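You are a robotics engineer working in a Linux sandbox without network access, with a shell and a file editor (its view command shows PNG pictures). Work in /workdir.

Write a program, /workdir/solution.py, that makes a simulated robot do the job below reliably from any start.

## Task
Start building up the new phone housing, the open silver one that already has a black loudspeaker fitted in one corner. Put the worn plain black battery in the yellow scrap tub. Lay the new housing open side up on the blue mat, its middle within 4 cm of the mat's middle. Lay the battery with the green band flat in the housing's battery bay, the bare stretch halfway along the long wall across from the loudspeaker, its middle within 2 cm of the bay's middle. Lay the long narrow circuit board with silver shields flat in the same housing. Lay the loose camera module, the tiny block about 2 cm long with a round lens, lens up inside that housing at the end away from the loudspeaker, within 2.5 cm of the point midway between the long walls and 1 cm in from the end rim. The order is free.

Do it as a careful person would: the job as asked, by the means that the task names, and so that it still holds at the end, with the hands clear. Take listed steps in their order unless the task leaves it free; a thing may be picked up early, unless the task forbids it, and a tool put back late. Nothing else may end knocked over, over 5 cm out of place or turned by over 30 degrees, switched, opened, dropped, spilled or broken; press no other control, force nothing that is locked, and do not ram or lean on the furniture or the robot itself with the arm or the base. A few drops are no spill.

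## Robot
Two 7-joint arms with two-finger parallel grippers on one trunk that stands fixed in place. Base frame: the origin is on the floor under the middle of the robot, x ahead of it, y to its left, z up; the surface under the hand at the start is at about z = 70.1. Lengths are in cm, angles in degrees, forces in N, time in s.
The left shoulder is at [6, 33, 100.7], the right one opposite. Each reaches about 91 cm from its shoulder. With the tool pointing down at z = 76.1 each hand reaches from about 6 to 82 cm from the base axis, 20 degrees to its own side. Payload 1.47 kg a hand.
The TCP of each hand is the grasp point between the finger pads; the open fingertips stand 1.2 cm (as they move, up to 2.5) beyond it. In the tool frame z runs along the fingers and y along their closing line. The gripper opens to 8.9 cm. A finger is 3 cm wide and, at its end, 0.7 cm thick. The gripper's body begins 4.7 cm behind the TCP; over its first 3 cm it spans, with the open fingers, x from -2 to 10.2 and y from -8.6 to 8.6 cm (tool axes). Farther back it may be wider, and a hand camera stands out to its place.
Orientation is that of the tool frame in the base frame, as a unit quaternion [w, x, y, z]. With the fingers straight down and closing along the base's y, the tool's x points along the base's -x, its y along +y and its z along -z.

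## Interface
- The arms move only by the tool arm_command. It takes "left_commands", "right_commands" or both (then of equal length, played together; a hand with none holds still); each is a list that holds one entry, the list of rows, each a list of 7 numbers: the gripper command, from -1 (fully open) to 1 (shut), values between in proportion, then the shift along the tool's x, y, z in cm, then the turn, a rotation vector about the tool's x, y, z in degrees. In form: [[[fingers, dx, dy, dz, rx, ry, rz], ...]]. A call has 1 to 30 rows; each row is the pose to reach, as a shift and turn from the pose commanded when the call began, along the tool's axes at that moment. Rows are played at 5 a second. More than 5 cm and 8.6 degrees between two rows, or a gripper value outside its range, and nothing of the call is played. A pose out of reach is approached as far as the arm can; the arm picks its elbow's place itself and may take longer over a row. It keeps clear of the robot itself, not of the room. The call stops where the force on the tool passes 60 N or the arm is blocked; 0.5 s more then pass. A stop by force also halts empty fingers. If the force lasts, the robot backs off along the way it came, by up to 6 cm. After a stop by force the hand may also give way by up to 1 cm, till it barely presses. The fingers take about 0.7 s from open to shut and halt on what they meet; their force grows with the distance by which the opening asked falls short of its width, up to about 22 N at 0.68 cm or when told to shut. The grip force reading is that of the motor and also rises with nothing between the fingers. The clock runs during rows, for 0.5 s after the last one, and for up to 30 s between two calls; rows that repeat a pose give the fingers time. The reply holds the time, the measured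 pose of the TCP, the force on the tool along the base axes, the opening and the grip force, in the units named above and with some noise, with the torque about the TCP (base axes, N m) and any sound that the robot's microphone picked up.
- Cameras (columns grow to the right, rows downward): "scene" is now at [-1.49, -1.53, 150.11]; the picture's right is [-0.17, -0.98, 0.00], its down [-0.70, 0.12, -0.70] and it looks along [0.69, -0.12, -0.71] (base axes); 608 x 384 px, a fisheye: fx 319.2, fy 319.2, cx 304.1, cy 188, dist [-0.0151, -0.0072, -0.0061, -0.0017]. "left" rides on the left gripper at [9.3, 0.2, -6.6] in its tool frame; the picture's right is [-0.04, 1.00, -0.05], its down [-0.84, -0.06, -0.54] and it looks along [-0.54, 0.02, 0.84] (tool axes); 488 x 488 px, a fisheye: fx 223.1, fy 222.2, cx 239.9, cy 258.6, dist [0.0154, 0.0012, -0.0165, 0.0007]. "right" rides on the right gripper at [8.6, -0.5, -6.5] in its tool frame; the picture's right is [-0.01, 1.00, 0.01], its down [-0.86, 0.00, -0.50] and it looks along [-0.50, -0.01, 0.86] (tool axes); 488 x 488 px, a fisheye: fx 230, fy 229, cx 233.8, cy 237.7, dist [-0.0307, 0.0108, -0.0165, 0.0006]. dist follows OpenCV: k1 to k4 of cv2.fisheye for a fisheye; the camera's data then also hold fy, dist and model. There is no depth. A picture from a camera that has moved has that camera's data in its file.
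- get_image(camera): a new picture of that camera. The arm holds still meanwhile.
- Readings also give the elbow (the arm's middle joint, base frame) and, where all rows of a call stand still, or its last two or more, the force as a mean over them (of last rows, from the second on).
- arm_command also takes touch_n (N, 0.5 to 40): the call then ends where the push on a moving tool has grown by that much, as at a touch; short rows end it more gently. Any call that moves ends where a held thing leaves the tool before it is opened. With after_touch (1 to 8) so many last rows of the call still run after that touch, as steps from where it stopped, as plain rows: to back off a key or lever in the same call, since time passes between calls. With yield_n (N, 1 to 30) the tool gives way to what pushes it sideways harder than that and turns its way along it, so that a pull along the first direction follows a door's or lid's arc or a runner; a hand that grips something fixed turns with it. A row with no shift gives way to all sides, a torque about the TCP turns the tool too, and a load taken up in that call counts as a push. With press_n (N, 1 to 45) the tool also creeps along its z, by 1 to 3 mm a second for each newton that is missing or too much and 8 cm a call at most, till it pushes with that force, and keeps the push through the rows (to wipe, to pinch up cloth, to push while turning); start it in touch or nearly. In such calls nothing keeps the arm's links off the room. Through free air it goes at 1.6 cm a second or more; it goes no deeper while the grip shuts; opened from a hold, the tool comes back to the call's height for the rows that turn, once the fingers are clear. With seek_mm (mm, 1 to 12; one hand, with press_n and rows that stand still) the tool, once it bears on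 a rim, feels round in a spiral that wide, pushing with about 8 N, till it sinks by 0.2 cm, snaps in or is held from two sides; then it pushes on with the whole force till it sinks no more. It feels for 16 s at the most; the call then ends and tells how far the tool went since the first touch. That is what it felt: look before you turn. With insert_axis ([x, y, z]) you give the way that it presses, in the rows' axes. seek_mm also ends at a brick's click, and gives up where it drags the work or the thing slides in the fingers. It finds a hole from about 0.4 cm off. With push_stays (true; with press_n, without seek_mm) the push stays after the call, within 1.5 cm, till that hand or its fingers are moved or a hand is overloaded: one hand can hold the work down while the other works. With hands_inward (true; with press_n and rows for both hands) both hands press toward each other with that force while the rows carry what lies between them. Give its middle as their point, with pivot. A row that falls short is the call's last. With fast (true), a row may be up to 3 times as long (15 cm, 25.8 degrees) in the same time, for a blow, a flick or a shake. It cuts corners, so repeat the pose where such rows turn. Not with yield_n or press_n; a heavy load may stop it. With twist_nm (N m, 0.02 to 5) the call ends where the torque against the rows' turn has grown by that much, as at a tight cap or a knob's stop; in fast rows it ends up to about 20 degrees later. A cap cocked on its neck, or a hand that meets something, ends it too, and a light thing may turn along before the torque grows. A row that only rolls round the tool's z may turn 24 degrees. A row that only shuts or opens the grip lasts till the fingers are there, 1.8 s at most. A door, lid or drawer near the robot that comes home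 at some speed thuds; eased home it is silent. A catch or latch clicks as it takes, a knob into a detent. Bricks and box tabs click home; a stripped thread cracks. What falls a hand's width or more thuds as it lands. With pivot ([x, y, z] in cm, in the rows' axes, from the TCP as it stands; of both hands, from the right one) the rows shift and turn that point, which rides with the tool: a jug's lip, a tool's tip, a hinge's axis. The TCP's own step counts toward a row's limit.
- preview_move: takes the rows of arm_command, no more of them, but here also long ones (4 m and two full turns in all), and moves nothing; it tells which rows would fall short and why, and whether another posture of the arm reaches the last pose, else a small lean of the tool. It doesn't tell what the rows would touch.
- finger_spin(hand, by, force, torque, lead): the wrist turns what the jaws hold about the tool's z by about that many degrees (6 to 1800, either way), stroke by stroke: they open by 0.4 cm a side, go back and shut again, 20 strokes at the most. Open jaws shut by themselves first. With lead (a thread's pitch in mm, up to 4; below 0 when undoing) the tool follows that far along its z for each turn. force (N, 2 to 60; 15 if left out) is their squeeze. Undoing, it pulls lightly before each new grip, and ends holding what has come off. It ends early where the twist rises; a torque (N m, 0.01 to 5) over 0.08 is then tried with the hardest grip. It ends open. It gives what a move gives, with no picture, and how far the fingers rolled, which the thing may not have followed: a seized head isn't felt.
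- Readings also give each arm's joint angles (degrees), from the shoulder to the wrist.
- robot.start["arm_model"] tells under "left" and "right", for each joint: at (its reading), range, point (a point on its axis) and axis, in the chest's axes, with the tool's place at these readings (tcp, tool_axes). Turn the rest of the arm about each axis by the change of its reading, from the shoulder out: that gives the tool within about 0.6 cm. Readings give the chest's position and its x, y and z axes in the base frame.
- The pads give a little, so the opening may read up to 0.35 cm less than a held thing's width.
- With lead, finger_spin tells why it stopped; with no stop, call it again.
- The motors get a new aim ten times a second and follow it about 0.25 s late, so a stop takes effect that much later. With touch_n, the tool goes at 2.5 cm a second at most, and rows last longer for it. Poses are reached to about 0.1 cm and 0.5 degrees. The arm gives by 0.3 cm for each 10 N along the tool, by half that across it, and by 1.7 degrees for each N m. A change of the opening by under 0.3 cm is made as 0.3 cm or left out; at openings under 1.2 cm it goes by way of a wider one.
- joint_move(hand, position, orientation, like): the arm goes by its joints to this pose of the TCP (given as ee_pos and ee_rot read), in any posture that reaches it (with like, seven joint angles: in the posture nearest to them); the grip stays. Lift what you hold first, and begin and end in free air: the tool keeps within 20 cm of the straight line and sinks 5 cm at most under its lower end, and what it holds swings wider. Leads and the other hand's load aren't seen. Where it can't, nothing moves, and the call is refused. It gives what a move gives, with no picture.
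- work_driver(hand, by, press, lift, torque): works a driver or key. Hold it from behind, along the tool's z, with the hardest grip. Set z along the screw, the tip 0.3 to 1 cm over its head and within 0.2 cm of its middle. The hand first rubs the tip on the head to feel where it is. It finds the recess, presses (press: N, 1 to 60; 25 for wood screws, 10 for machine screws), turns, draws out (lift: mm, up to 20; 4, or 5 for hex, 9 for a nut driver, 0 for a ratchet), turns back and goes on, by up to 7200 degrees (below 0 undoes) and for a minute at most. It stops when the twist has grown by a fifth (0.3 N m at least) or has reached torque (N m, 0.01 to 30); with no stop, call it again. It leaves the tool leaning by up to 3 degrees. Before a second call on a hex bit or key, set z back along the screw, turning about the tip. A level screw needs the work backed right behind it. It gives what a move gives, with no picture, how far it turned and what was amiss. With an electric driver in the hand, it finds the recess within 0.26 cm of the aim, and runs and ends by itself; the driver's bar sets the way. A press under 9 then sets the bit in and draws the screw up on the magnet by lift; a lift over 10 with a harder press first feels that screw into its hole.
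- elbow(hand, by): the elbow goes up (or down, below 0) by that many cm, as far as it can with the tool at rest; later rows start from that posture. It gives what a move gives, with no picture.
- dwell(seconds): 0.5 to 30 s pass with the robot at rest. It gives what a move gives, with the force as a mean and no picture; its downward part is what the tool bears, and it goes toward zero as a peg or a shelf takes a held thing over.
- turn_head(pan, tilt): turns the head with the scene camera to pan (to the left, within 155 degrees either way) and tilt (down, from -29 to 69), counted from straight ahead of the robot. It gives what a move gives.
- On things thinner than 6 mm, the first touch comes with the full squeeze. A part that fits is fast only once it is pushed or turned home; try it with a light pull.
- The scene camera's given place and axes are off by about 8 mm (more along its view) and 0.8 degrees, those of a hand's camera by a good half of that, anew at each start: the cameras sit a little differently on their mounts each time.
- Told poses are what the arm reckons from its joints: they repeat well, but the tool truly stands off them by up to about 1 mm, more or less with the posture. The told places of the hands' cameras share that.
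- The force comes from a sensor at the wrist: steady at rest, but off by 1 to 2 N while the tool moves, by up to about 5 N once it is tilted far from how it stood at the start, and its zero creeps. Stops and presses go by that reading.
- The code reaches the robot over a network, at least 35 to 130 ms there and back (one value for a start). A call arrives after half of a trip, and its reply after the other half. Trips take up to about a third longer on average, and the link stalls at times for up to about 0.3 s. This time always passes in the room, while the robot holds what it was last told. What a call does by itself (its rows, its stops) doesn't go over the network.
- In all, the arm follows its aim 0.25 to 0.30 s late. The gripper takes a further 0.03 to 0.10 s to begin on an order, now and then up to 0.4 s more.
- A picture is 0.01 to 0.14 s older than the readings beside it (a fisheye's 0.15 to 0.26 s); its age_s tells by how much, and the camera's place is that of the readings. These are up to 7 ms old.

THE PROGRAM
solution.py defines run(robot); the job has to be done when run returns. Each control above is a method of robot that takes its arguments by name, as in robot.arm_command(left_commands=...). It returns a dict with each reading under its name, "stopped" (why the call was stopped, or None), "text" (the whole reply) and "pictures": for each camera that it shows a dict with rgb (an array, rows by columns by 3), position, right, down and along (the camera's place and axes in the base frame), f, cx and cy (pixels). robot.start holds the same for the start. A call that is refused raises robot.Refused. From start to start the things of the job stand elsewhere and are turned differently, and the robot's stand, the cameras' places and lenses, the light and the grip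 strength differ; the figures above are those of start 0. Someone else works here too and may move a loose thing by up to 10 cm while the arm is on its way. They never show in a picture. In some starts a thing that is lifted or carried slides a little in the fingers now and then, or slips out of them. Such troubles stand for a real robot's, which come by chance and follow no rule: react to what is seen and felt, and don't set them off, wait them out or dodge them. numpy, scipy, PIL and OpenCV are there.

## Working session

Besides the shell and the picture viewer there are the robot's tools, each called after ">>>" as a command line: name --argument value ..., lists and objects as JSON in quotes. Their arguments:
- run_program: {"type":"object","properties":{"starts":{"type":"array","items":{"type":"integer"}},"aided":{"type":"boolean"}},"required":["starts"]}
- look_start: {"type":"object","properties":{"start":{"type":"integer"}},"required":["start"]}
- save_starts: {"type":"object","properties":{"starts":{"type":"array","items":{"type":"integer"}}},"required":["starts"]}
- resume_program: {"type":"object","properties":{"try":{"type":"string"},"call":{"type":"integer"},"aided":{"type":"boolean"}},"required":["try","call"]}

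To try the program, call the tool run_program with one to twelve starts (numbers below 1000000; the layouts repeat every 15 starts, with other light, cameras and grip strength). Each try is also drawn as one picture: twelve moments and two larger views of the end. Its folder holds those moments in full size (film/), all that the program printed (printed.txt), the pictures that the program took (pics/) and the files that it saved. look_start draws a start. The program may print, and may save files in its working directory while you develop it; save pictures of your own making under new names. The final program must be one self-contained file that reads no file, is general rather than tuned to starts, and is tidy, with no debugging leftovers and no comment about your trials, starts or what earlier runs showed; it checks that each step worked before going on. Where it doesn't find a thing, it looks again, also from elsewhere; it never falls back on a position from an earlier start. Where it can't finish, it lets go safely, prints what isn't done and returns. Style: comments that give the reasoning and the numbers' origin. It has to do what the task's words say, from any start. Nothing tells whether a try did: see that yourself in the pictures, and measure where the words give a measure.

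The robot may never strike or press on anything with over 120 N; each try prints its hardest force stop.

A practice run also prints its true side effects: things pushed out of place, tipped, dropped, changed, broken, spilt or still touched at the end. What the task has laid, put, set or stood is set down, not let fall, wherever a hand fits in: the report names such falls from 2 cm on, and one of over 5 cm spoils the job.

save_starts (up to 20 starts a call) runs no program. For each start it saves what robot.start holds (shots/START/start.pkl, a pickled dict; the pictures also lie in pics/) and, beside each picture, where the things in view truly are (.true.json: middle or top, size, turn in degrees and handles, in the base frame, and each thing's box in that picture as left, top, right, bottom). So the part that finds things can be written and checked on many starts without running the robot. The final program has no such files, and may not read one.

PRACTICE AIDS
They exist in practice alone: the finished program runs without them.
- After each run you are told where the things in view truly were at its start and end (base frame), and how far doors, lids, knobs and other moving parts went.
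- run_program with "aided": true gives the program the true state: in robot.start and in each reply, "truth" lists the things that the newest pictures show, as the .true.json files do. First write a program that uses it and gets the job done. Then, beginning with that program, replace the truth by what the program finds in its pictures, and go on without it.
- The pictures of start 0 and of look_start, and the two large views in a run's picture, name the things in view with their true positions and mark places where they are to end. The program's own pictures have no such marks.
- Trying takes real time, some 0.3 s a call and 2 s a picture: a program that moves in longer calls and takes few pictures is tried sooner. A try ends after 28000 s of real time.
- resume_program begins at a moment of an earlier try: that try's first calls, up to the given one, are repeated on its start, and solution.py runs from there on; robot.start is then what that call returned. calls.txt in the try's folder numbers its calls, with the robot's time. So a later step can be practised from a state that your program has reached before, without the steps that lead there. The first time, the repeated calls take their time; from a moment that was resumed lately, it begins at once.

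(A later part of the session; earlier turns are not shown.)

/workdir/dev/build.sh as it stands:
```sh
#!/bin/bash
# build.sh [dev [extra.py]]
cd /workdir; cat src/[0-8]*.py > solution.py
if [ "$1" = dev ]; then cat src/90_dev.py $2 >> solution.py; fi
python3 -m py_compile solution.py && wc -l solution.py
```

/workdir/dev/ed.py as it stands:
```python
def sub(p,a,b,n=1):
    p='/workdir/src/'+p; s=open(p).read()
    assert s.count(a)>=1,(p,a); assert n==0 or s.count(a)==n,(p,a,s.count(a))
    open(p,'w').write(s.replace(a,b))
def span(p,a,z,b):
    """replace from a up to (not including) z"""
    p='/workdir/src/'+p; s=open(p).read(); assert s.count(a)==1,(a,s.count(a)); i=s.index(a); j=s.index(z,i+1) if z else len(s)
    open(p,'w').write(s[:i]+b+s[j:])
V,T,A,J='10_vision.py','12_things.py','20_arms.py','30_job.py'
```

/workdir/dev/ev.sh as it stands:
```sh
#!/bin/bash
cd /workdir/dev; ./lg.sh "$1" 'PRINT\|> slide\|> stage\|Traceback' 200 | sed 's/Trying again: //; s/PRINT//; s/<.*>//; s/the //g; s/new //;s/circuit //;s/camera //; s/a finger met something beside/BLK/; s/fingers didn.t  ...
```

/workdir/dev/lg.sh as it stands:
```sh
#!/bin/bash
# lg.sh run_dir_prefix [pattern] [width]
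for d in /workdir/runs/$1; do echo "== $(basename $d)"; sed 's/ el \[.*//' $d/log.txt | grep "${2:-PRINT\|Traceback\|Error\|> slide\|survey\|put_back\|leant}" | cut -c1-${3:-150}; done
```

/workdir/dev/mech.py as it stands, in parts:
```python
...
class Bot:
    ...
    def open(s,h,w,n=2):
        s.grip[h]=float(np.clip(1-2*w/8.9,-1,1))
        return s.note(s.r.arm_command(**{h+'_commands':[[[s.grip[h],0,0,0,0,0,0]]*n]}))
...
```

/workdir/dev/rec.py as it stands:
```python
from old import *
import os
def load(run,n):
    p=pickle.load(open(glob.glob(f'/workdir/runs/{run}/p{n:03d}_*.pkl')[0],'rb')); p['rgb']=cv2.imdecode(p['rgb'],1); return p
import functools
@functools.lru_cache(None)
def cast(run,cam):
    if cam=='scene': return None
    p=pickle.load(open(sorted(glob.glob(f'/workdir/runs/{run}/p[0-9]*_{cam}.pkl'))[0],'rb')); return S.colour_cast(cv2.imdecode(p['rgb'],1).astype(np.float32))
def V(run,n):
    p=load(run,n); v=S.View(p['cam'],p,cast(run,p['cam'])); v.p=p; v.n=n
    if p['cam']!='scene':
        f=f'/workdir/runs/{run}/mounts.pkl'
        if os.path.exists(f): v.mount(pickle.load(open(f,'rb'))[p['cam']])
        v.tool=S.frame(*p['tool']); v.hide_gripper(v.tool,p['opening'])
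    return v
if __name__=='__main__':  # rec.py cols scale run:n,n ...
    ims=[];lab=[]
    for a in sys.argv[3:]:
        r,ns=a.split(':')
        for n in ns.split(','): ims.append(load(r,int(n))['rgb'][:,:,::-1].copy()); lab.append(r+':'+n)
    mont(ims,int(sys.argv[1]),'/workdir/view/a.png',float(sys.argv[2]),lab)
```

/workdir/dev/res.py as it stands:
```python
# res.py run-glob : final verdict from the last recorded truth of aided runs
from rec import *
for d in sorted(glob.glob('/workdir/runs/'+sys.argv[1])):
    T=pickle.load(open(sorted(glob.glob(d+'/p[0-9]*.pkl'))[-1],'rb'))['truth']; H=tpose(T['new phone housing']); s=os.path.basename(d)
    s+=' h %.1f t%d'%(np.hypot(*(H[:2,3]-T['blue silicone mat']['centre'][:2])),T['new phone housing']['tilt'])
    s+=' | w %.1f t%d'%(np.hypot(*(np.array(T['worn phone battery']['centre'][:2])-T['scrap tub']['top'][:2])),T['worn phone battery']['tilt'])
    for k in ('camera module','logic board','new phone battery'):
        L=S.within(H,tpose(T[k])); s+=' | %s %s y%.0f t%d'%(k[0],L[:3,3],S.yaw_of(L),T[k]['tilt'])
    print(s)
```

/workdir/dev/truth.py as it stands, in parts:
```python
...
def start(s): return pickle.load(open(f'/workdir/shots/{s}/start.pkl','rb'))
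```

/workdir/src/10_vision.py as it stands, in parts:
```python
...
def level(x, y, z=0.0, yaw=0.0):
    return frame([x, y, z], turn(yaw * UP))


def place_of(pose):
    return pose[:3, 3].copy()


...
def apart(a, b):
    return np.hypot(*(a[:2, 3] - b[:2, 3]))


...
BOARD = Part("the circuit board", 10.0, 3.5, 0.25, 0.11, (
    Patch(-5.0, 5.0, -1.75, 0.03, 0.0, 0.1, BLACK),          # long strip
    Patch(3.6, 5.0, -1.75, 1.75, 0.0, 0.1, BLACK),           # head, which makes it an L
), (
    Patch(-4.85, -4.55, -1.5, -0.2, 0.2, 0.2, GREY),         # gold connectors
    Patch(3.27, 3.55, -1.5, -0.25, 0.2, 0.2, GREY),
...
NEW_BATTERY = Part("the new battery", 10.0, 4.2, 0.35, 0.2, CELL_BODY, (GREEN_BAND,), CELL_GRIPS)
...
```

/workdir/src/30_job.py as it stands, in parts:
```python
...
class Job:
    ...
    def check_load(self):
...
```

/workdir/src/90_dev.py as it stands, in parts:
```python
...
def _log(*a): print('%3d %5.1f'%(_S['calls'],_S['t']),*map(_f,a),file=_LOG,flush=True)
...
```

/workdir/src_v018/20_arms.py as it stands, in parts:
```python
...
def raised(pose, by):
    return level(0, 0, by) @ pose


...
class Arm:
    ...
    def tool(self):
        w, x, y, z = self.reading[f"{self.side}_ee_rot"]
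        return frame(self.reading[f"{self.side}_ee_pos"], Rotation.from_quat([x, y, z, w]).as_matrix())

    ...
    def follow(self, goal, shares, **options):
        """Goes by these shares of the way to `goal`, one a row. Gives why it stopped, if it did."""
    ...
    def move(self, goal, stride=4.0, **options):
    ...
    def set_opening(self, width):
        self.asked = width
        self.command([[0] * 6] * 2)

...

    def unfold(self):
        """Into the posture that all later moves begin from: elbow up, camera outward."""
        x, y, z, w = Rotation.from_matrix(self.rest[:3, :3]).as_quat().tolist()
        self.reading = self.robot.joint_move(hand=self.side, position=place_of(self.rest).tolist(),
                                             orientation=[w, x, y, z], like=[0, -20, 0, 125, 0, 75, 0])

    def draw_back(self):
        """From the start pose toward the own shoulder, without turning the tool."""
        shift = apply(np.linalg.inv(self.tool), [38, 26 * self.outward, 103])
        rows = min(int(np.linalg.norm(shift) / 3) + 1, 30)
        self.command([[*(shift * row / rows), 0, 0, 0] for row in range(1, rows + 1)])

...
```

```bash
cd /workdir; cat runs/019_start145/log.txt | cut -c1-220; dev/ev.sh '019*'; cd dev; python3 res.py '019_start14[469]' ; python3 res.py '019_start1[34][92]'; python3 - <<'EOF'
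import pickle,glob,numpy as np
from scipy.spatial.transform import Rotation as R
for f in sorted(glob.glob('/workdir/shots/*/start.pkl'),key=lambda s:int(s.split('/')[-2])):
    s=pickle.load(open(f,'rb')); o=f.split('/')[-2]
    for h in ('left','right'):
        o+='  %s %s'%(np.round(s[h+'_ee_pos']).astype(int),np.round(s[h+'_joint angles']).astype(int))
    print(o)
print([j['range'] for j in s['arm_model']['left']['joints']] if 'joints' in s['arm_model']['left'] else s['arm_model']['left'])
EOF
```

```text
  1   1.2       . arm_c l [ 37.99  25.94 103.01] o 8.88 F [-0.1  0.1 -0.3] M [-0.01  0.01  0.01] el [  4.  52. 124.] J [  73  -46  -43  132  -29   85 -138]
  2   3.4       . arm_c r [ 37.99 -26.   102.99] o 8.88 F [ 0.   0.  -0.2] M [-0.02  0.01  0.01] el [  5. -53. 123.] J [-104   48  135  132  -32   86 -136]
  3   6.7       . joint l [ 31.99  38.03 102.97] o 8.88 F [-0.3 -0.3  0.1] M [ 0.05 -0.03  0.  ] el [-10.  30. 126.] J [-10 -43  -1 143  -1  80 -10]
  3   6.7 REFUSED joint_move it found no way there; nothing moved
  3   6.7 PRINT Stopping: it found no way there; nothing moved
  4  12.6       . arm_c r [ 31.98 -38.03 103.06] o 8.88 F [-0.2  0.   0.1] M [ 0.01 -0.02  0.  ] el [ -9. -47. 122.] J [-146   52  150  141  -23   87   16]
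  4  12.6 PRINT Not done: putting the worn battery in the scrap tub (not begun)
  4  12.6 PRINT Not done: laying the new housing on the mat (not begun)
  4  12.6 PRINT Not done: laying the camera module in the housing (not begun)
  4  12.6 PRINT Not done: laying the circuit board in the housing (not begun)
  4  12.6 PRINT Not done: laying the new battery in its bay (not begun)
  4  12.6 END pics 0 cpu 0.34 {blue silicone mat:{name:blue silicone mat centre:[53.30 3.60 71.10] size:[45.50 30.00 0.50] yaw:-97.00 tilt:0 foot_top_z:[70.90 71.40]} scrap tub:{name:scrap tub top:[73.70 -31.90 71.30] si

019_start139: 313 DONE;
019_start142: 181 module GONE;338 DONE;
019_start144: 314 DONE;
019_start145: 3 Stopping: it found no way there; nothing moved;4 Not done: putting worn bat in scrap tub (not begun);4 Not done: laying hou on mat (not begun);4 Not done: laying module in hou (not begun);4 Not done: laying board in hou (not begun);4 Not done: laying bat in its bay (not begun);
019_start146: 140 hou SLIP;301 DONE;
019_start149: 313 DONE;

019_start144 h 0.2 t0 | w 0.1 t0 | c [ 5.   -0.15  0.1 ] y90 t0 | l [ 2.32 -1.6   0.2 ] y1 t5 | n [-1.02  1.07  0.1 ] y0 t0
019_start146 h 0.8 t0 | w 0.1 t0 | c [ 4.96 -0.1   0.1 ] y-90 t0 | l [ 2.2  -1.55  0.2 ] y-1 t4 | n [-1.08  1.14  0.1 ] y0 t0
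019_start149 h 0.2 t0 | w 0.2 t0 | c [ 5.08 -0.16  0.1 ] y90 t0 | l [ 2.22 -1.6   0.2 ] y0 t4 | n [-0.89  1.11  0.1 ] y180 t0
019_start139 h 0.3 t0 | w 0.0 t0 | c [ 5.02 -0.11  0.05] y90 t0 | l [ 2.12 -1.57  0.2 ] y0 t4 | n [-1.07  1.14  0.1 ] y180 t0
019_start142 h 0.1 t0 | w 0.3 t0 | c [ 5.02 -0.21  0.15] y90 t0 | l [ 2.28 -1.54  0.3 ] y0 t5 | n [-1.15  1.14  0.2 ] y0 t0
019_start149 h 0.2 t0 | w 0.2 t0 | c [ 5.08 -0.16  0.1 ] y90 t0 | l [ 2.22 -1.6   0.2 ] y0 t4 | n [-0.89  1.11  0.1 ] y180 t0
0  [55 33 93] [ 106  -44  -89  113  -46   74 -147]  [ 46  -6 103] [  29    1    5  106    0   73 -146]
1  [47 26 95] [  91  -36  -70  128  -36   70 -141]  [ 57 -12  95] [ -26   28   58   97  -25   69 -142]
2  [ 46  27 101] [  90  -42  -62  122  -37   83 -140]  [ 62 -12  95] [ -19   38   56   84  -31   75 -141]
3  [ 44  29 100] [  19  -18  -11  129   -4   68 -170]  [46 -5 98] [  23    4   13  111   -1   65 -144]
4  [ 43  17 102] [  52  -16  -25  123   -7   72 -150]  [ 43 -17 102] [  66  -19  -38  124  -12   72 -146]
5  [ 47  25 100] [  93  -38  -66  121  -35   79 -140]  [ 45 -11  98] [  27   -5    2  121    0   64 -151]
6  [49 22 94] [  13   -3    2  125    0   58 -165]  [ 55 -31 100] [ 110  -50  -79  104  -49   89 -142]
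7  [ 48  38 103] [  78  -36  -66  115  -33   83 -158]  [ 45 -12 101] [  35   -6   -6  117   -1   69 -150]
8  [ 44  30 100] [ -93   52  120  126  -43   87 -138]  [46 -5 97] [  29    3    6  113    0   63 -145]
9  [ 42  33 102] [-62 -39  48 130  28  80 153]  [ 46  -5 100] [  29    2    5  109    0   70 -145]
10  [ 41  21 102] [  71  -29  -43  127  -20   76 -143]  [ 61 -21  93] [ -39   37   66   95  -36   72 -145]
11  [46 31 98] [-58 -23  53 128  20  68 166]  [46 -5 96] [  23    4   12  113   -1   63 -144]
12  [ 44  16 104] [  50  -14  -23  119   -6   74 -151]  [ 54 -24  96] [ -65   28   88  112  -30   69 -146]
13  [ 47  23 100] [  48  -13  -31  123   -7   68 -160]  [ 61 -19  93] [ -34   34   62   96  -32   70 -145]
14  [ 41  22 103] [  70  -32  -42  127  -21   79 -143]  [ 55 -13  95] [ -21   19   50  103  -16   65 -146]
15  [ 43  31 104] [  59  -32  -44  126  -22   79 -156]  [ 58 -16  96] [ -38   31   70   99  -31   72 -141]
16  [ 46  33 103] [ -91   55  120  120  -46   94 -140]  [ 45 -12 101] [  36   -7   -6  118   -1   69 -151]
17  [ 48  36 103] [-60 -19  49 118  15  75 163]  [ 63 -13  92] [ -10   33   40   86  -22   68 -147]
18  [53 37 92] [  95  -32  -90  120  -36   65 -158]  [46 -5 96] [  23    3   12  114   -1   63 -145]
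19  [46 27 97] [  87  -40  -66  128  -37   74 -141]  [ 47 -20  96] [  99  -30  -72  124  -30   69 -139]
20  [ 45  22 104] [  74  -23  -49  120  -18   77 -148]  [ 42 -18 103] [  66  -22  -38  123  -14   75 -146]
21  [ 43  17 101] [  51  -15  -25  125   -7   69 -151]  [ 43 -17 100] [  67  -17  -38  125  -11   69 -146]
22  [54 38 97] [  95  -26  -90  112  -28   70 -164]  [46 -8 99] [  26   -1    7  114    0   67 -148]
23  [ 40  23 104] [  52  -28  -28  128  -13   78 -151]  [46 -5 95] [  28    4    7  115    0   62 -145]
24  [40 43 98] [-55 -28  34 137  16  68 150]  [ 46  -7 102] [  26    0    7  108    0   72 -146]
25  [47 25 96] [  93  -35  -70  125  -35   72 -141]  [ 49 -18  96] [ 111  -32  -80  119  -34   71 -135]
26  [ 44  27 104] [  76  -36  -51  123  -28   82 -146]  [ 45  -9 103] [  28   -3    3  110    0   73 -149]
27  [ 43  16 104] [  51  -15  -24  118   -6   76 -150]  [ 57 -22  95] [ -50   30   74  104  -30   70 -146]
28  [ 44  30 100] [  84  -46  -61  127  -40   82 -140]  [ 45 -12  99] [  34   -6   -5  120    0   66 -151]
29  [50 28 93] [ -78   45  100  122  -47   74 -138]  [ 45  -9 101] [  25   -3    6  113    0   69 -149]
30  [ 41  22 104] [  70  -32  -42  127  -21   79 -143]  [ 46  -7 102] [  30   -1    3  108    0   72 -147]
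35  [47 25 99] [  93  -36  -68  122  -34   76 -140]  [ 43 -18 100] [  66  -20  -39  126  -13   70 -146]
37  [54 34 93] [-105  -23   97  117   25   62  160]  [ 54 -13  96] [ -13   12   39  106   -8   64 -151]
39  [ 41  32 104] [-58 -39  45 128  26  83 156]  [46 -2 99] [  33    7    6  104   -1   69 -142]
50  [46 25 98] [  50  -16  -36  129  -10   65 -160]  [ 48 -11  99] [  22    0    6  112    0   68 -152]
52  [36 29 94] [  55  -44  -42  150  -30   69 -146]  [ 45 -11  99] [  34   -6   -4  119    0   66 -150]
54  [ 48  38 101] [-65 -17  53 120  14  71 162]  [ 46  -5 103] [  29    2    6  104    0   74 -145]
65  [ 42  19 104] [  83  -29  -50  121  -22   80 -138]  [ 47 -17 100] [ 102  -26  -70  118  -26   73 -138]
67  [53 40 98] [ -3   0  -5 115   0  65 172]  [ 45 -12 103] [  44   -8  -14  114   -2   73 -150]
69  [40 40 93] [-55 -30  41 144  22  61 151]  [ 46  -2 101] [  28    6   11  102   -1   72 -141]
{'at': [-54.96, -30.0, 40.55, 144.38, 21.81, 61.11, 150.65], 'range': [[-175.0, 175.0], [-116.0, 118.0], [-175.0, 175.0], [-3.0, 181.0], [-175.0, 175.0], [-95.0, 178.0], [-175.0, 175.0]], 'point': [[6.0, 33.0, 0.0], [6.0, 33.0, 0.0], [-2.41, 21.0, 25.37], [2.36, 21.87, 27.37], [32.95, 35.76, 17.14], [32.95, 35.76, 17.14], [39.58, 39.49, 7.44]], 'axis': [[0.0, 0.0, -1.0], [-0.8187, 0.5742, 0.0], [0.2871, 0.4094, -0.866], [-0.2988, 0.8972, 0.3251], [-0.7635, -0.4291, 0.4827], [-0.4901, 0.8716, -0.0003], [-0.0005, 0.0001, 1.0]], 'slides': [False, False, False, False, False, False, False], 'tcp': [39.59, 39.49, -7.54], 'tool_axes': [[-1.0, 0.0001, -0.0005], [0.0001, 1.0, -0.0001], [0.0005, -0.0001, -1.0]]}
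```

```bash
cd /workdir/dev && python3 - <<'EOF'
from ed import *
span(A,'    def unfold(self):','    def draw_back(','''    def swing_to(self, tool):
        x, y, z, w = Rotation.from_matrix(tool[:3, :3]).as_quat().tolist()
        self.reading = self.robot.joint_move(hand=self.side, position=place_of(tool).tolist(),
                                             orientation=[w, x, y, z], like=[0, -20, 0, 125, 0, 75, 0])

    def unfold(self):
        """Into the posture that all later moves begin from: elbow up, camera outward. If the upper
        arm has to swing through upright for that, it may need the hand farther out on the way."""
        for detour in ([], [12], [18]):
            with suppress(self.robot.Refused):
                for ahead in detour:
                    self.swing_to(level(ahead, -14 * self.outward) @ self.rest)
                return self.swing_to(self.rest)
        return self.move(self.rest)

''')
EOF
cd .. && dev/build.sh dev; grep -n "housing_is_there\|inhand\|housing/o \[v[0-9]*\] 3" runs/019_start1{39,42,44,46,49}/log.txt | cut -d: -f3- | cut -c1-210 | sed 's/new housing/H/' | head -40
```

```text
1597 solution.py
102 166.4    inhand v25 0.88 change <0.03 0.00 -0.10 y-0.0 t0.7> ERR [ 0.08  0.02 -0.09] yaw 0.4 truetilt 0 | nominal ERR [0.05 0.02 0.01] yaw 0.4 truetilt 0
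150 234.0    inhand v35 0.98 change <-0.11 -0.00 -0.05 y0.0 t0.3> ERR [-0.05  0.02 -0.  ] yaw -0.2 truetilt 1 | nominal ERR [0.06 0.02 0.04] yaw -0.2 truetilt 1
194 292.0    fit H/o [v45] 3 -> [0.96 <49.22 3.98 71.00 y-82.9 t0.0>] moved 0.08 ERR [ 0.01 -0.08 -0.05] yaw 0.1 truetilt 0
194 292.0 = housing_is_there  v45 -> True (0.0s) 
235 347.4    inhand v54 0.74 change <-0.00 -0.00 0.01 y-0.0 t0.1> ERR [0.1  0.03 0.01] yaw 0.3 truetilt 0 | nominal ERR [ 0.11  0.03 -0.  ] yaw 0.3 truetilt 0
235 347.4    fit H/o [v54] 3 -> [0.94 <49.28 3.97 71.00 y-82.8 t0.0>] moved 0.03 ERR [-0.07 -0.01 -0.05] yaw 0.2 truetilt 0
235 347.4 = housing_is_there  v54 -> True (0.0s) 
278 408.2    inhand v63 0.70 change <0.00 0.00 -0.02 y0.0 t0.2> ERR [ 0.06 -0.02  0.04] yaw -0.5 truetilt 0 | nominal ERR [ 0.06 -0.02  0.06] yaw -0.5 truetilt 0
278 408.2    fit H/o [v63] 3 -> [0.95 <49.23 3.83 71.00 y-82.8 t0.0>] moved 0.12 ERR [ 0.06 -0.08 -0.05] yaw 0.2 truetilt 0
278 408.2 = housing_is_there  v63 -> True (0.0s) 
104 166.9    inhand v25 0.73 change <-0.11 0.00 -0.05 y-0.0 t0.0> ERR [ 0.09 -0.05 -0.05] yaw -0.3 truetilt 6 | nominal ERR [-0.02 -0.05 -0.01] yaw -0.3 truetilt 6
151 233.6    inhand v35 0.98 change <-0.17 -0.00 0.03 y0.0 t0.8> ERR [-0.11  0.01  0.07] yaw -0.0 truetilt 1 | nominal ERR [0.07 0.01 0.04] yaw -0.0 truetilt 1
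221 319.6    fit H/o [v53] 3 -> [0.96 <52.02 12.82 70.60 y-75.5 t0.0>] moved 0.08 ERR [ 0.05 -0.1   0.05] yaw -0.5 truetilt 0
221 319.6 = housing_is_there  v53 -> True (0.0s) 
262 377.0    inhand v62 0.74 change <0.02 -0.00 -0.02 y0.0 t0.2> ERR [-0.01  0.02 -0.03] yaw -0.1 truetilt 0 | nominal ERR [-0.03  0.02 -0.01] yaw -0.1 truetilt 0
262 377.0    fit H/o [v62] 3 -> [0.97 <52.09 12.92 70.60 y-75.2 t0.0>] moved 0.06 ERR [-0.02  0.    0.05] yaw -0.2 truetilt 0
262 377.0 = housing_is_there  v62 -> True (0.0s) 
304 430.7    inhand v71 0.84 change <-0.08 0.00 -0.00 y0.0 t0.1> ERR [0.07 0.08 0.02] yaw -0.0 truetilt 0 | nominal ERR [0.15 0.08 0.02] yaw -0.0 truetilt 0
304 430.7    fit H/o [v71] 3 -> [0.97 <52.04 12.91 70.60 y-75.3 t0.0>] moved 0.06 ERR [-0.02 -0.06  0.05] yaw -0.3 truetilt 0
304 430.7 = housing_is_there  v71 -> True (0.0s) 
105 164.5    inhand v25 0.88 change <0.11 -0.00 -0.05 y0.0 t0.5> ERR [ 0.03  0.05 -0.04] yaw 0.2 truetilt 0 | nominal ERR [0.15 0.05 0.01] yaw 0.2 truetilt 0
152 227.3    inhand v35 0.97 change <-0.09 0.00 0.03 y0.0 t0.8> ERR [-0.04 -0.02  0.12] yaw 0.1 truetilt 1 | nominal ERR [ 0.05 -0.02  0.08] yaw 0.1 truetilt 1
196 281.7    fit H/o [v45] 3 -> [0.97 <46.25 18.81 71.25 y-72.0 t0.0>] moved 0.12 ERR [ 0.04 -0.17  0.  ] yaw -0.0 truetilt 0
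196 281.7 = housing_is_there  v45 -> True (0.0s) 
237 337.9    inhand v54 0.82 change <0.07 0.00 -0.02 y0.0 t0.6> ERR [-0.06 -0.02 -0.04] yaw -0.4 truetilt 0 | nominal ERR [-0.13 -0.02 -0.02] yaw -0.4 truetilt 0
237 337.9    fit H/o [v54] 3 -> [0.93 <46.35 18.87 71.25 y-71.3 t0.0>] moved 0.04 ERR [ 0.01 -0.06  0.  ] yaw 0.7 truetilt 0
237 337.9 = housing_is_there  v54 -> True (0.0s) 
279 392.7    inhand v63 0.85 change <-0.07 -0.00 -0.01 y-0.0 t0.4> ERR [-0.03 -0.01 -0.02] yaw 0.4 truetilt 0 | nominal ERR [ 0.04 -0.01 -0.  ] yaw 0.4 truetilt 0
279 392.7    fit H/o [v63] 3 -> [0.96 <46.27 18.91 71.25 y-71.9 t0.0>] moved 0.10 ERR [-0.05 -0.12  0.  ] yaw 0.1 truetilt 0
279 392.7 = housing_is_there  v63 -> True (0.0s) 
 92 152.1    inhand v22 0.65 change <0.29 0.00 0.04 y-0.0 t0.6> ERR [-0.03 -0.03  0.08] yaw 0.5 truetilt 0 | nominal ERR [ 0.26 -0.03  0.04] yaw 0.5 truetilt 0
181 275.9    fit H/o [v42] 3 -> [0.97 <47.25 11.25 70.86 y-70.3 t0.0>] moved 0.04 ERR [ 0.03 -0.07  0.01] yaw -0.3 truetilt 0
181 275.9 = housing_is_there  v42 -> True (0.0s) 
224 341.0    inhand v51 0.83 change <0.03 -0.00 -0.01 y-0.0 t0.1> ERR [-0.03  0.05 -0.  ] yaw 0.6 truetilt 0 | nominal ERR [-0.06  0.05  0.  ] yaw 0.6 truetilt 0
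224 341.0    fit H/o [v51] 3 -> [0.97 <47.35 11.27 70.86 y-70.3 t0.0>] moved 0.07 ERR [0.05 0.04 0.01] yaw -0.3 truetilt 0
224 341.0 = housing_is_there  v51 -> True (0.0s) 
267 402.0    inhand v60 0.88 change <0.04 -0.00 0.07 y-0.0 t1.1> ERR [0.07 0.04 0.03] yaw -0.3 truetilt 0 | nominal ERR [ 0.03  0.04 -0.04] yaw -0.3 truetilt 0
267 402.0    fit H/o [v60] 3 -> [0.95 <47.33 11.34 70.86 y-70.7 t0.0>] moved 0.06 ERR [-0.03  0.04  0.01] yaw -0.7 truetilt 0
267 402.0 = housing_is_there  v60 -> True (0.0s) 
100 153.8    inhand v25 0.77 change <0.05 0.00 0.05 y0.0 t1.1> ERR [-0.14 -0.01  0.01] yaw -0.1 truetilt 1 | nominal ERR [-0.09 -0.01 -0.03] yaw -0.1 truetilt 1
```

```bash
cd /workdir; grep -h "= locate" runs/019_start1{39,42,44,46,49}/log.txt | sed 's/.*locate *//; s/-> <[^y]*y[^ ]* / /; s/([0-9.]*s)//; s/truetilt/tt/; s/ERR//' | awk '{k=$1" "$2; $1="";$2=""; a[k]=a[k] "|" $0} END{for(k in a) print k, a[k]}' | sed 's/  */ /g; s/yaw //g' | cut -c1-1500
```

```text
worn battery | t0.0> [ 0.05 0. -0.1 ] 0.3 tt 0| t0.0> [-0. 0.05 -0.08] -0.5 tt 0| t0.0> [-0.01 0.05 -0.08] -0.5 tt 0| t0.0> [-0.03 -0.04 -0.05] -0.3 tt 0| t0.0> [ 0.01 -0.03 -0.15] -0.2 tt 0| t0.0> [ 0.02 -0.02 -0.1 ] -0.2 tt 0| t0.0> [ 0.05 -0.03 0. ] -0.2 tt 0| t0.0> [ 0.05 -0.07 -0.06] 0.2 tt 0| t0.0> [ 0.04 -0.07 -0.06] 0.3 tt 0| t0.0> [ 0.04 0. -0.06] 0.5 tt 0| t0.0> [-0.02 -0.02 -0.09] -0.4 tt 0| t0.0> [-0.03 -0.02 -0.09] -0.4 tt 0| t0.0> [ 0.14 0.02 -0.09] 0.1 tt 0| t0.0> [-0.07 -0.07 -0.1 ] 0.1 tt 0| t0.0> [-0.06 -0.07 -0.11] 0.0 tt 0
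camera module | t0.0> [-0.07 -0.04 0.19] -0.0 tt 0| t0.0> [-0.01 0.04 0.06] 1.6 tt 0| t0.0> [-0.03 0.04 0.06] 1.4 tt 0| t0.0> [-0.02 0.05 0.08] 1.2 tt 0| t0.0> [-0.02 0.05 0.08] 1.2 tt 0| t0.0> [-0.02 0.07 0.11] 1.1 tt 0| t0.0> [-0.02 0.07 0.11] 1.0 tt 0| t0.0> [-0.02 0.07 0.11] 1.0 tt 0| t0.0> [-0.02 0.07 0.11] 1.0 tt 0| t0.0> [-0.01 -0.03 0.14] -0.0 tt 0| t0.0> [ 0.08 -0.04 0.08] -0.0 tt 0| t0.0> [ 0.07 -0.05 0.05] 1.5 tt 0| t0.0> [ 0.06 -0.05 0.05] 0.8 tt 0| t0.0> [ 0.06 -0.05 0.09] 1.0 tt 0| t0.0> [ 0.06 -0.05 0.09] 1.0 tt 0| t0.0> [ 0.05 -0.07 0.08] 1.1 tt 0| t0.0> [ 0.05 -0.07 0.08] 1.1 tt 0| t0.0> [ 0.05 -0.07 0.08] 1.1 tt 0| t0.0> [ 0.05 -0.07 0.08] 1.1 tt 0| t0.0> [ 0.02 -0.01 0.21] 0.1 tt 0| t0.0> [-0.03 0.01 0.08] 0.1 tt 0| t0.0> [-0.03 0.03 0.16] -0.3 tt 0| t0.0> [-0.02 0.03 0.11] -0.1 tt 0| t0.0> [-0.02 0.03 0.11] -0.1 tt 0| t0.0> [-0.02 0.02 0.14] -0.1 tt 0| t0.0> [-0.02 0.02 0.14] -0.1 tt 0| t0.0> [-0.02 0.02 0.14] -0.1 tt 0| t0.0> [-0.02 0.02 0.14] -0.1 tt 0| t0.0> [0.09 0.02 0.06] 0.3 tt 0| t0.0> [-0.01 0. 0.01] -0.0 tt 0| t0.0> [-0.01 -0.01 0.05] -0.4 tt 0| t0.0> [0.01 0.01 0.01] -0.2 tt 0| t0.0> [0.01 0.01 0.01] -0.2 tt 0| t0.0> [ 0.01 -0.01 0.04] -0.4 tt 0| t0.0> [ 0.01 -0.01 0.04] -0.4 tt 0| t0.0> [ 0.01 -0.01 0.04] -0.4 tt 0| t0.0> [ 0.01 -0.01 0.04] -0.4 tt 0| t0.0> [-0.04 0.01 -0.04] 0.1 tt 0| t0.0> [-0.04 0.05 -0.07] 1.0 tt 0| t0.0> [-0.02 0.05 -0.07] 0.7 tt 0| t0.0> [-0.02 0.06 -0.04] 0.4 tt 0| t0.0> [-0.02 0.06 -0.04] 0.4 tt 0| t0.0> [-0.02 0.09 -0.
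circuit board | t0.0> [-0.07 -0.02 0.05] 0.2 tt 0| t0.0> [-0.03 0.01 -0.03] -0.3 tt 4| t0.0> [-0.02 0.03 -0.03] -0.3 tt 4| t0.0> [-0.04 0.03 -0. ] -0.2 tt 4| t0.0> [-0.04 0.03 -0. ] -0.2 tt 4| t0.0> [-0.04 -0.01 0.08] -0.0 tt 0| t0.0> [ 0.01 0.01 -0.02] 0.2 tt 5| t0.0> [0.02 0.02 0.03] 0.2 tt 5| t0.0> [0.03 0.01 0.01] 0.2 tt 5| t0.0> [0.03 0.01 0.01] 0.2 tt 5| t0.0> [-0. -0.03 0.11] -0.0 tt 0| t0.0> [-0.03 0.03 0.11] 0.3 tt 5| t0.0> [-0.03 0.03 0.07] 0.1 tt 5| t0.0> [-0.03 0.04 0.1 ] 0.3 tt 5| t0.0> [-0.03 0.04 0.1 ] 0.3 tt 5| t0.0> [0.04 0.01 0.07] 0.4 tt 0| t0.0> [ 0.01 -0.01 -0. ] 0.0 tt 4| t0.0> [ 0.02 -0.02 -0.02] -0.1 tt 4| t0.0> [ 0. -0.02 0. ] -0.1 tt 4| t0.0> [ 0. -0.02 0. ] -0.1 tt 4| t0.0> [-0.05 -0.07 0. ] 0.4 tt 0| t0.0> [ 0.03 -0.02 -0.09] -0.2 tt 4| t0.0> [ 0.02 -0.01 -0.07] -0.3 tt 4| t0.0> [ 0.01 -0.01 -0.09] -0.2 tt 4| t0.0> [ 0.01 -0.01 -0.09] -0.2 tt 4
new housing | t0.0> [-0.01 -0.01 -0.05] 0.4 tt 1| t0.0> [-0.06 -0.04 -0.06] 0.4 tt 0| t0.0> [-0.06 -0.04 -0.06] 0.4 tt 0| t0.0> [-0.04 -0.02 -0.08] 0.4 tt 0| t0.0> [-0.04 -0.02 -0.08] 0.4 tt 0| t0.0> [-0.04 -0.03 -0.08] 0.4 tt 0| t0.0> [-0.04 -0.03 -0.08] 0.4 tt 0| t0.0> [-0.04 -0.03 -0.08] 0.4 tt 0| t0.0> [-0.03 -0.02 -0.08] 0.3 tt 0| t0.0> [-0.03 -0.02 -0.08] 0.3 tt 0| t0.0> [-0.03 -0.02 -0.08] 0.3 tt 0| t0.0> [-0.03 -0.02 -0.08] 0.3 tt 0| t0.0> [-0.04 -0.03 -0.08] 0.4 tt 0| t0.0> [-0.04 -0.03 -0.08] 0.4 tt 0| t0.0> [-0.04 -0.03 -0.08] 0.4 tt 0| t0.0> [-0.04 -0.03 -0.08] 0.4 tt 0| t0.0> [-0.04 -0.03 -0.08] 0.4 tt 0| t0.0> [-0.04 -0.03 -0.08] 0.4 tt 0| t0.0> [-0.04 -0.03 -0.08] 0.4 tt 0| t0.0> [-0.04 -0.03 -0.08] 0.4 tt 0| t0.0> [ 0.05 0.02 -0.02] -0.2 tt 1| t0.0> [ 0.03 -0.02 0.12] -0.2 tt 0| t0.0> [ 0.03 -0.02 0.12] -0.2 tt 0| t0.0> [ 0.02 -0.03 0.13] -0.2 tt 0| t0.0> [ 0.03 -0.02 0.12] -0.2 tt 0| t0.0>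 [ 0.03 -0.02 0.12] -0.2 tt 0| t0.0> [ 0.02 -0.03 0.11] -0.2 tt 0| t0.0> [ 0.02 -0.02 0.11] -0.2 tt 0| t0.0> [ 0.02 -0.02 0.11] -0.2 tt 0| t0.0> [ 0.04 -0.02 0.13] -0.2 tt 0| t0.0> [ 0.04 -0.02 0.13] -0.2 tt 0| t0.0> [ 0.04 -0.02 0.13] -0.2 tt 0| t0.0> [ 0.04 -0.02 0.13] -0.2 tt 0| t0.0> [ 0.05 -0.03 0.13] -0.2 tt 0| t0.0> [ 0.05 -0.03 0.13] -0.2 tt 0| t0.0> [ 0.05 -0.03 0.13] -0.2 tt 0| t0.0> [ 0.05 -0.03 0.13] -0.2 tt 0| t0.0> [ 0.05 -0.03 0.13] -0.2 tt 0| t0.0> [ 0.05 -0.03 0.13] -0.2 tt 0| t0.0> [ 0.05 -0.03 0.13] -0.2 tt 0| t0.0> [ 0.05 -0.03 0.13] -0.2 tt 0| t0.0> [0.0
new battery | t0.0> [-0.05 0.02 -0.02] 0.1 tt 0| t0.0> [-0.04 0.02 -0.1 ] 0.3 tt 0| t0.0> [-0.03 0.03 -0.08] 0.2 tt 0| t0.0> [0.01 0.06 0.04] 0.0 tt 0| t0.0> [-0.04 0.01 -0.15] -0.0 tt 0| t0.0> [-0.01 -0.01 -0.15] -0.1 tt 0| t0.0> [ 0.02 -0.03 -0.04] 0.0 tt 0| t0.0> [-0.01 0.05 -0.1 ] -0.1 tt 0| t0.0> [-0.03 0.07 -0.1 ] -0.1 tt 0| t0.0> [-0.1 0.02 -0.07] -0.6 tt 0| t0.0> [ 0.03 -0.02 -0.09] -0.3 tt 0| t0.0> [ 0.02 -0.03 -0.08] -0.3 tt 0| t0.0> [-0.13 0.04 -0.02] -0.5 tt 0| t0.0> [ 0.02 0.02 -0.17] 0.0 tt 0| t0.0> [ 0.04 0.02 -0.15] 0.1 tt 0
```

```bash
cd /workdir && cat > dev/x7.py <<'EOF'
# deliberate drops during the low crossing of the wall
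_carry=Job.carry; _left={}
_DROPS={BOARD:1,NEW_BATTERY:1}
def _c(self,goal,height):
    load=self.load; d=apart(load.pose,goal)
    if 'rng' not in _left: _left['rng']=np.random.default_rng(int(self.robot.start['pictures']['scene']['rgb'].sum())%100000+globals().get('_SEED',0))
    if d>4 and height<goal[2,3]+2 and _DROPS.get(load.part):
        r=_left['rng'].uniform(0.5,d-1.2)
        try:
            n=int(d/2)+1
            load.arm.follow(raised(goal,height-goal[2,3])@load.hold,np.arange(1,n+1)/n*(1-r/d))
        finally: self.check_load()
        _DROPS[load.part]-=1; _log('PRINT test drop',load.part,r)
        load.arm.set_opening(min(load.grip.width+0.6,8.9)); load.arm.set_opening(load.grip.width-0.8); self.check_load()
    return _carry(self,goal,height)
Job.carry=_c
EOF
dev/build.sh dev dev/x7.py
```

```text
1613 solution.py
```

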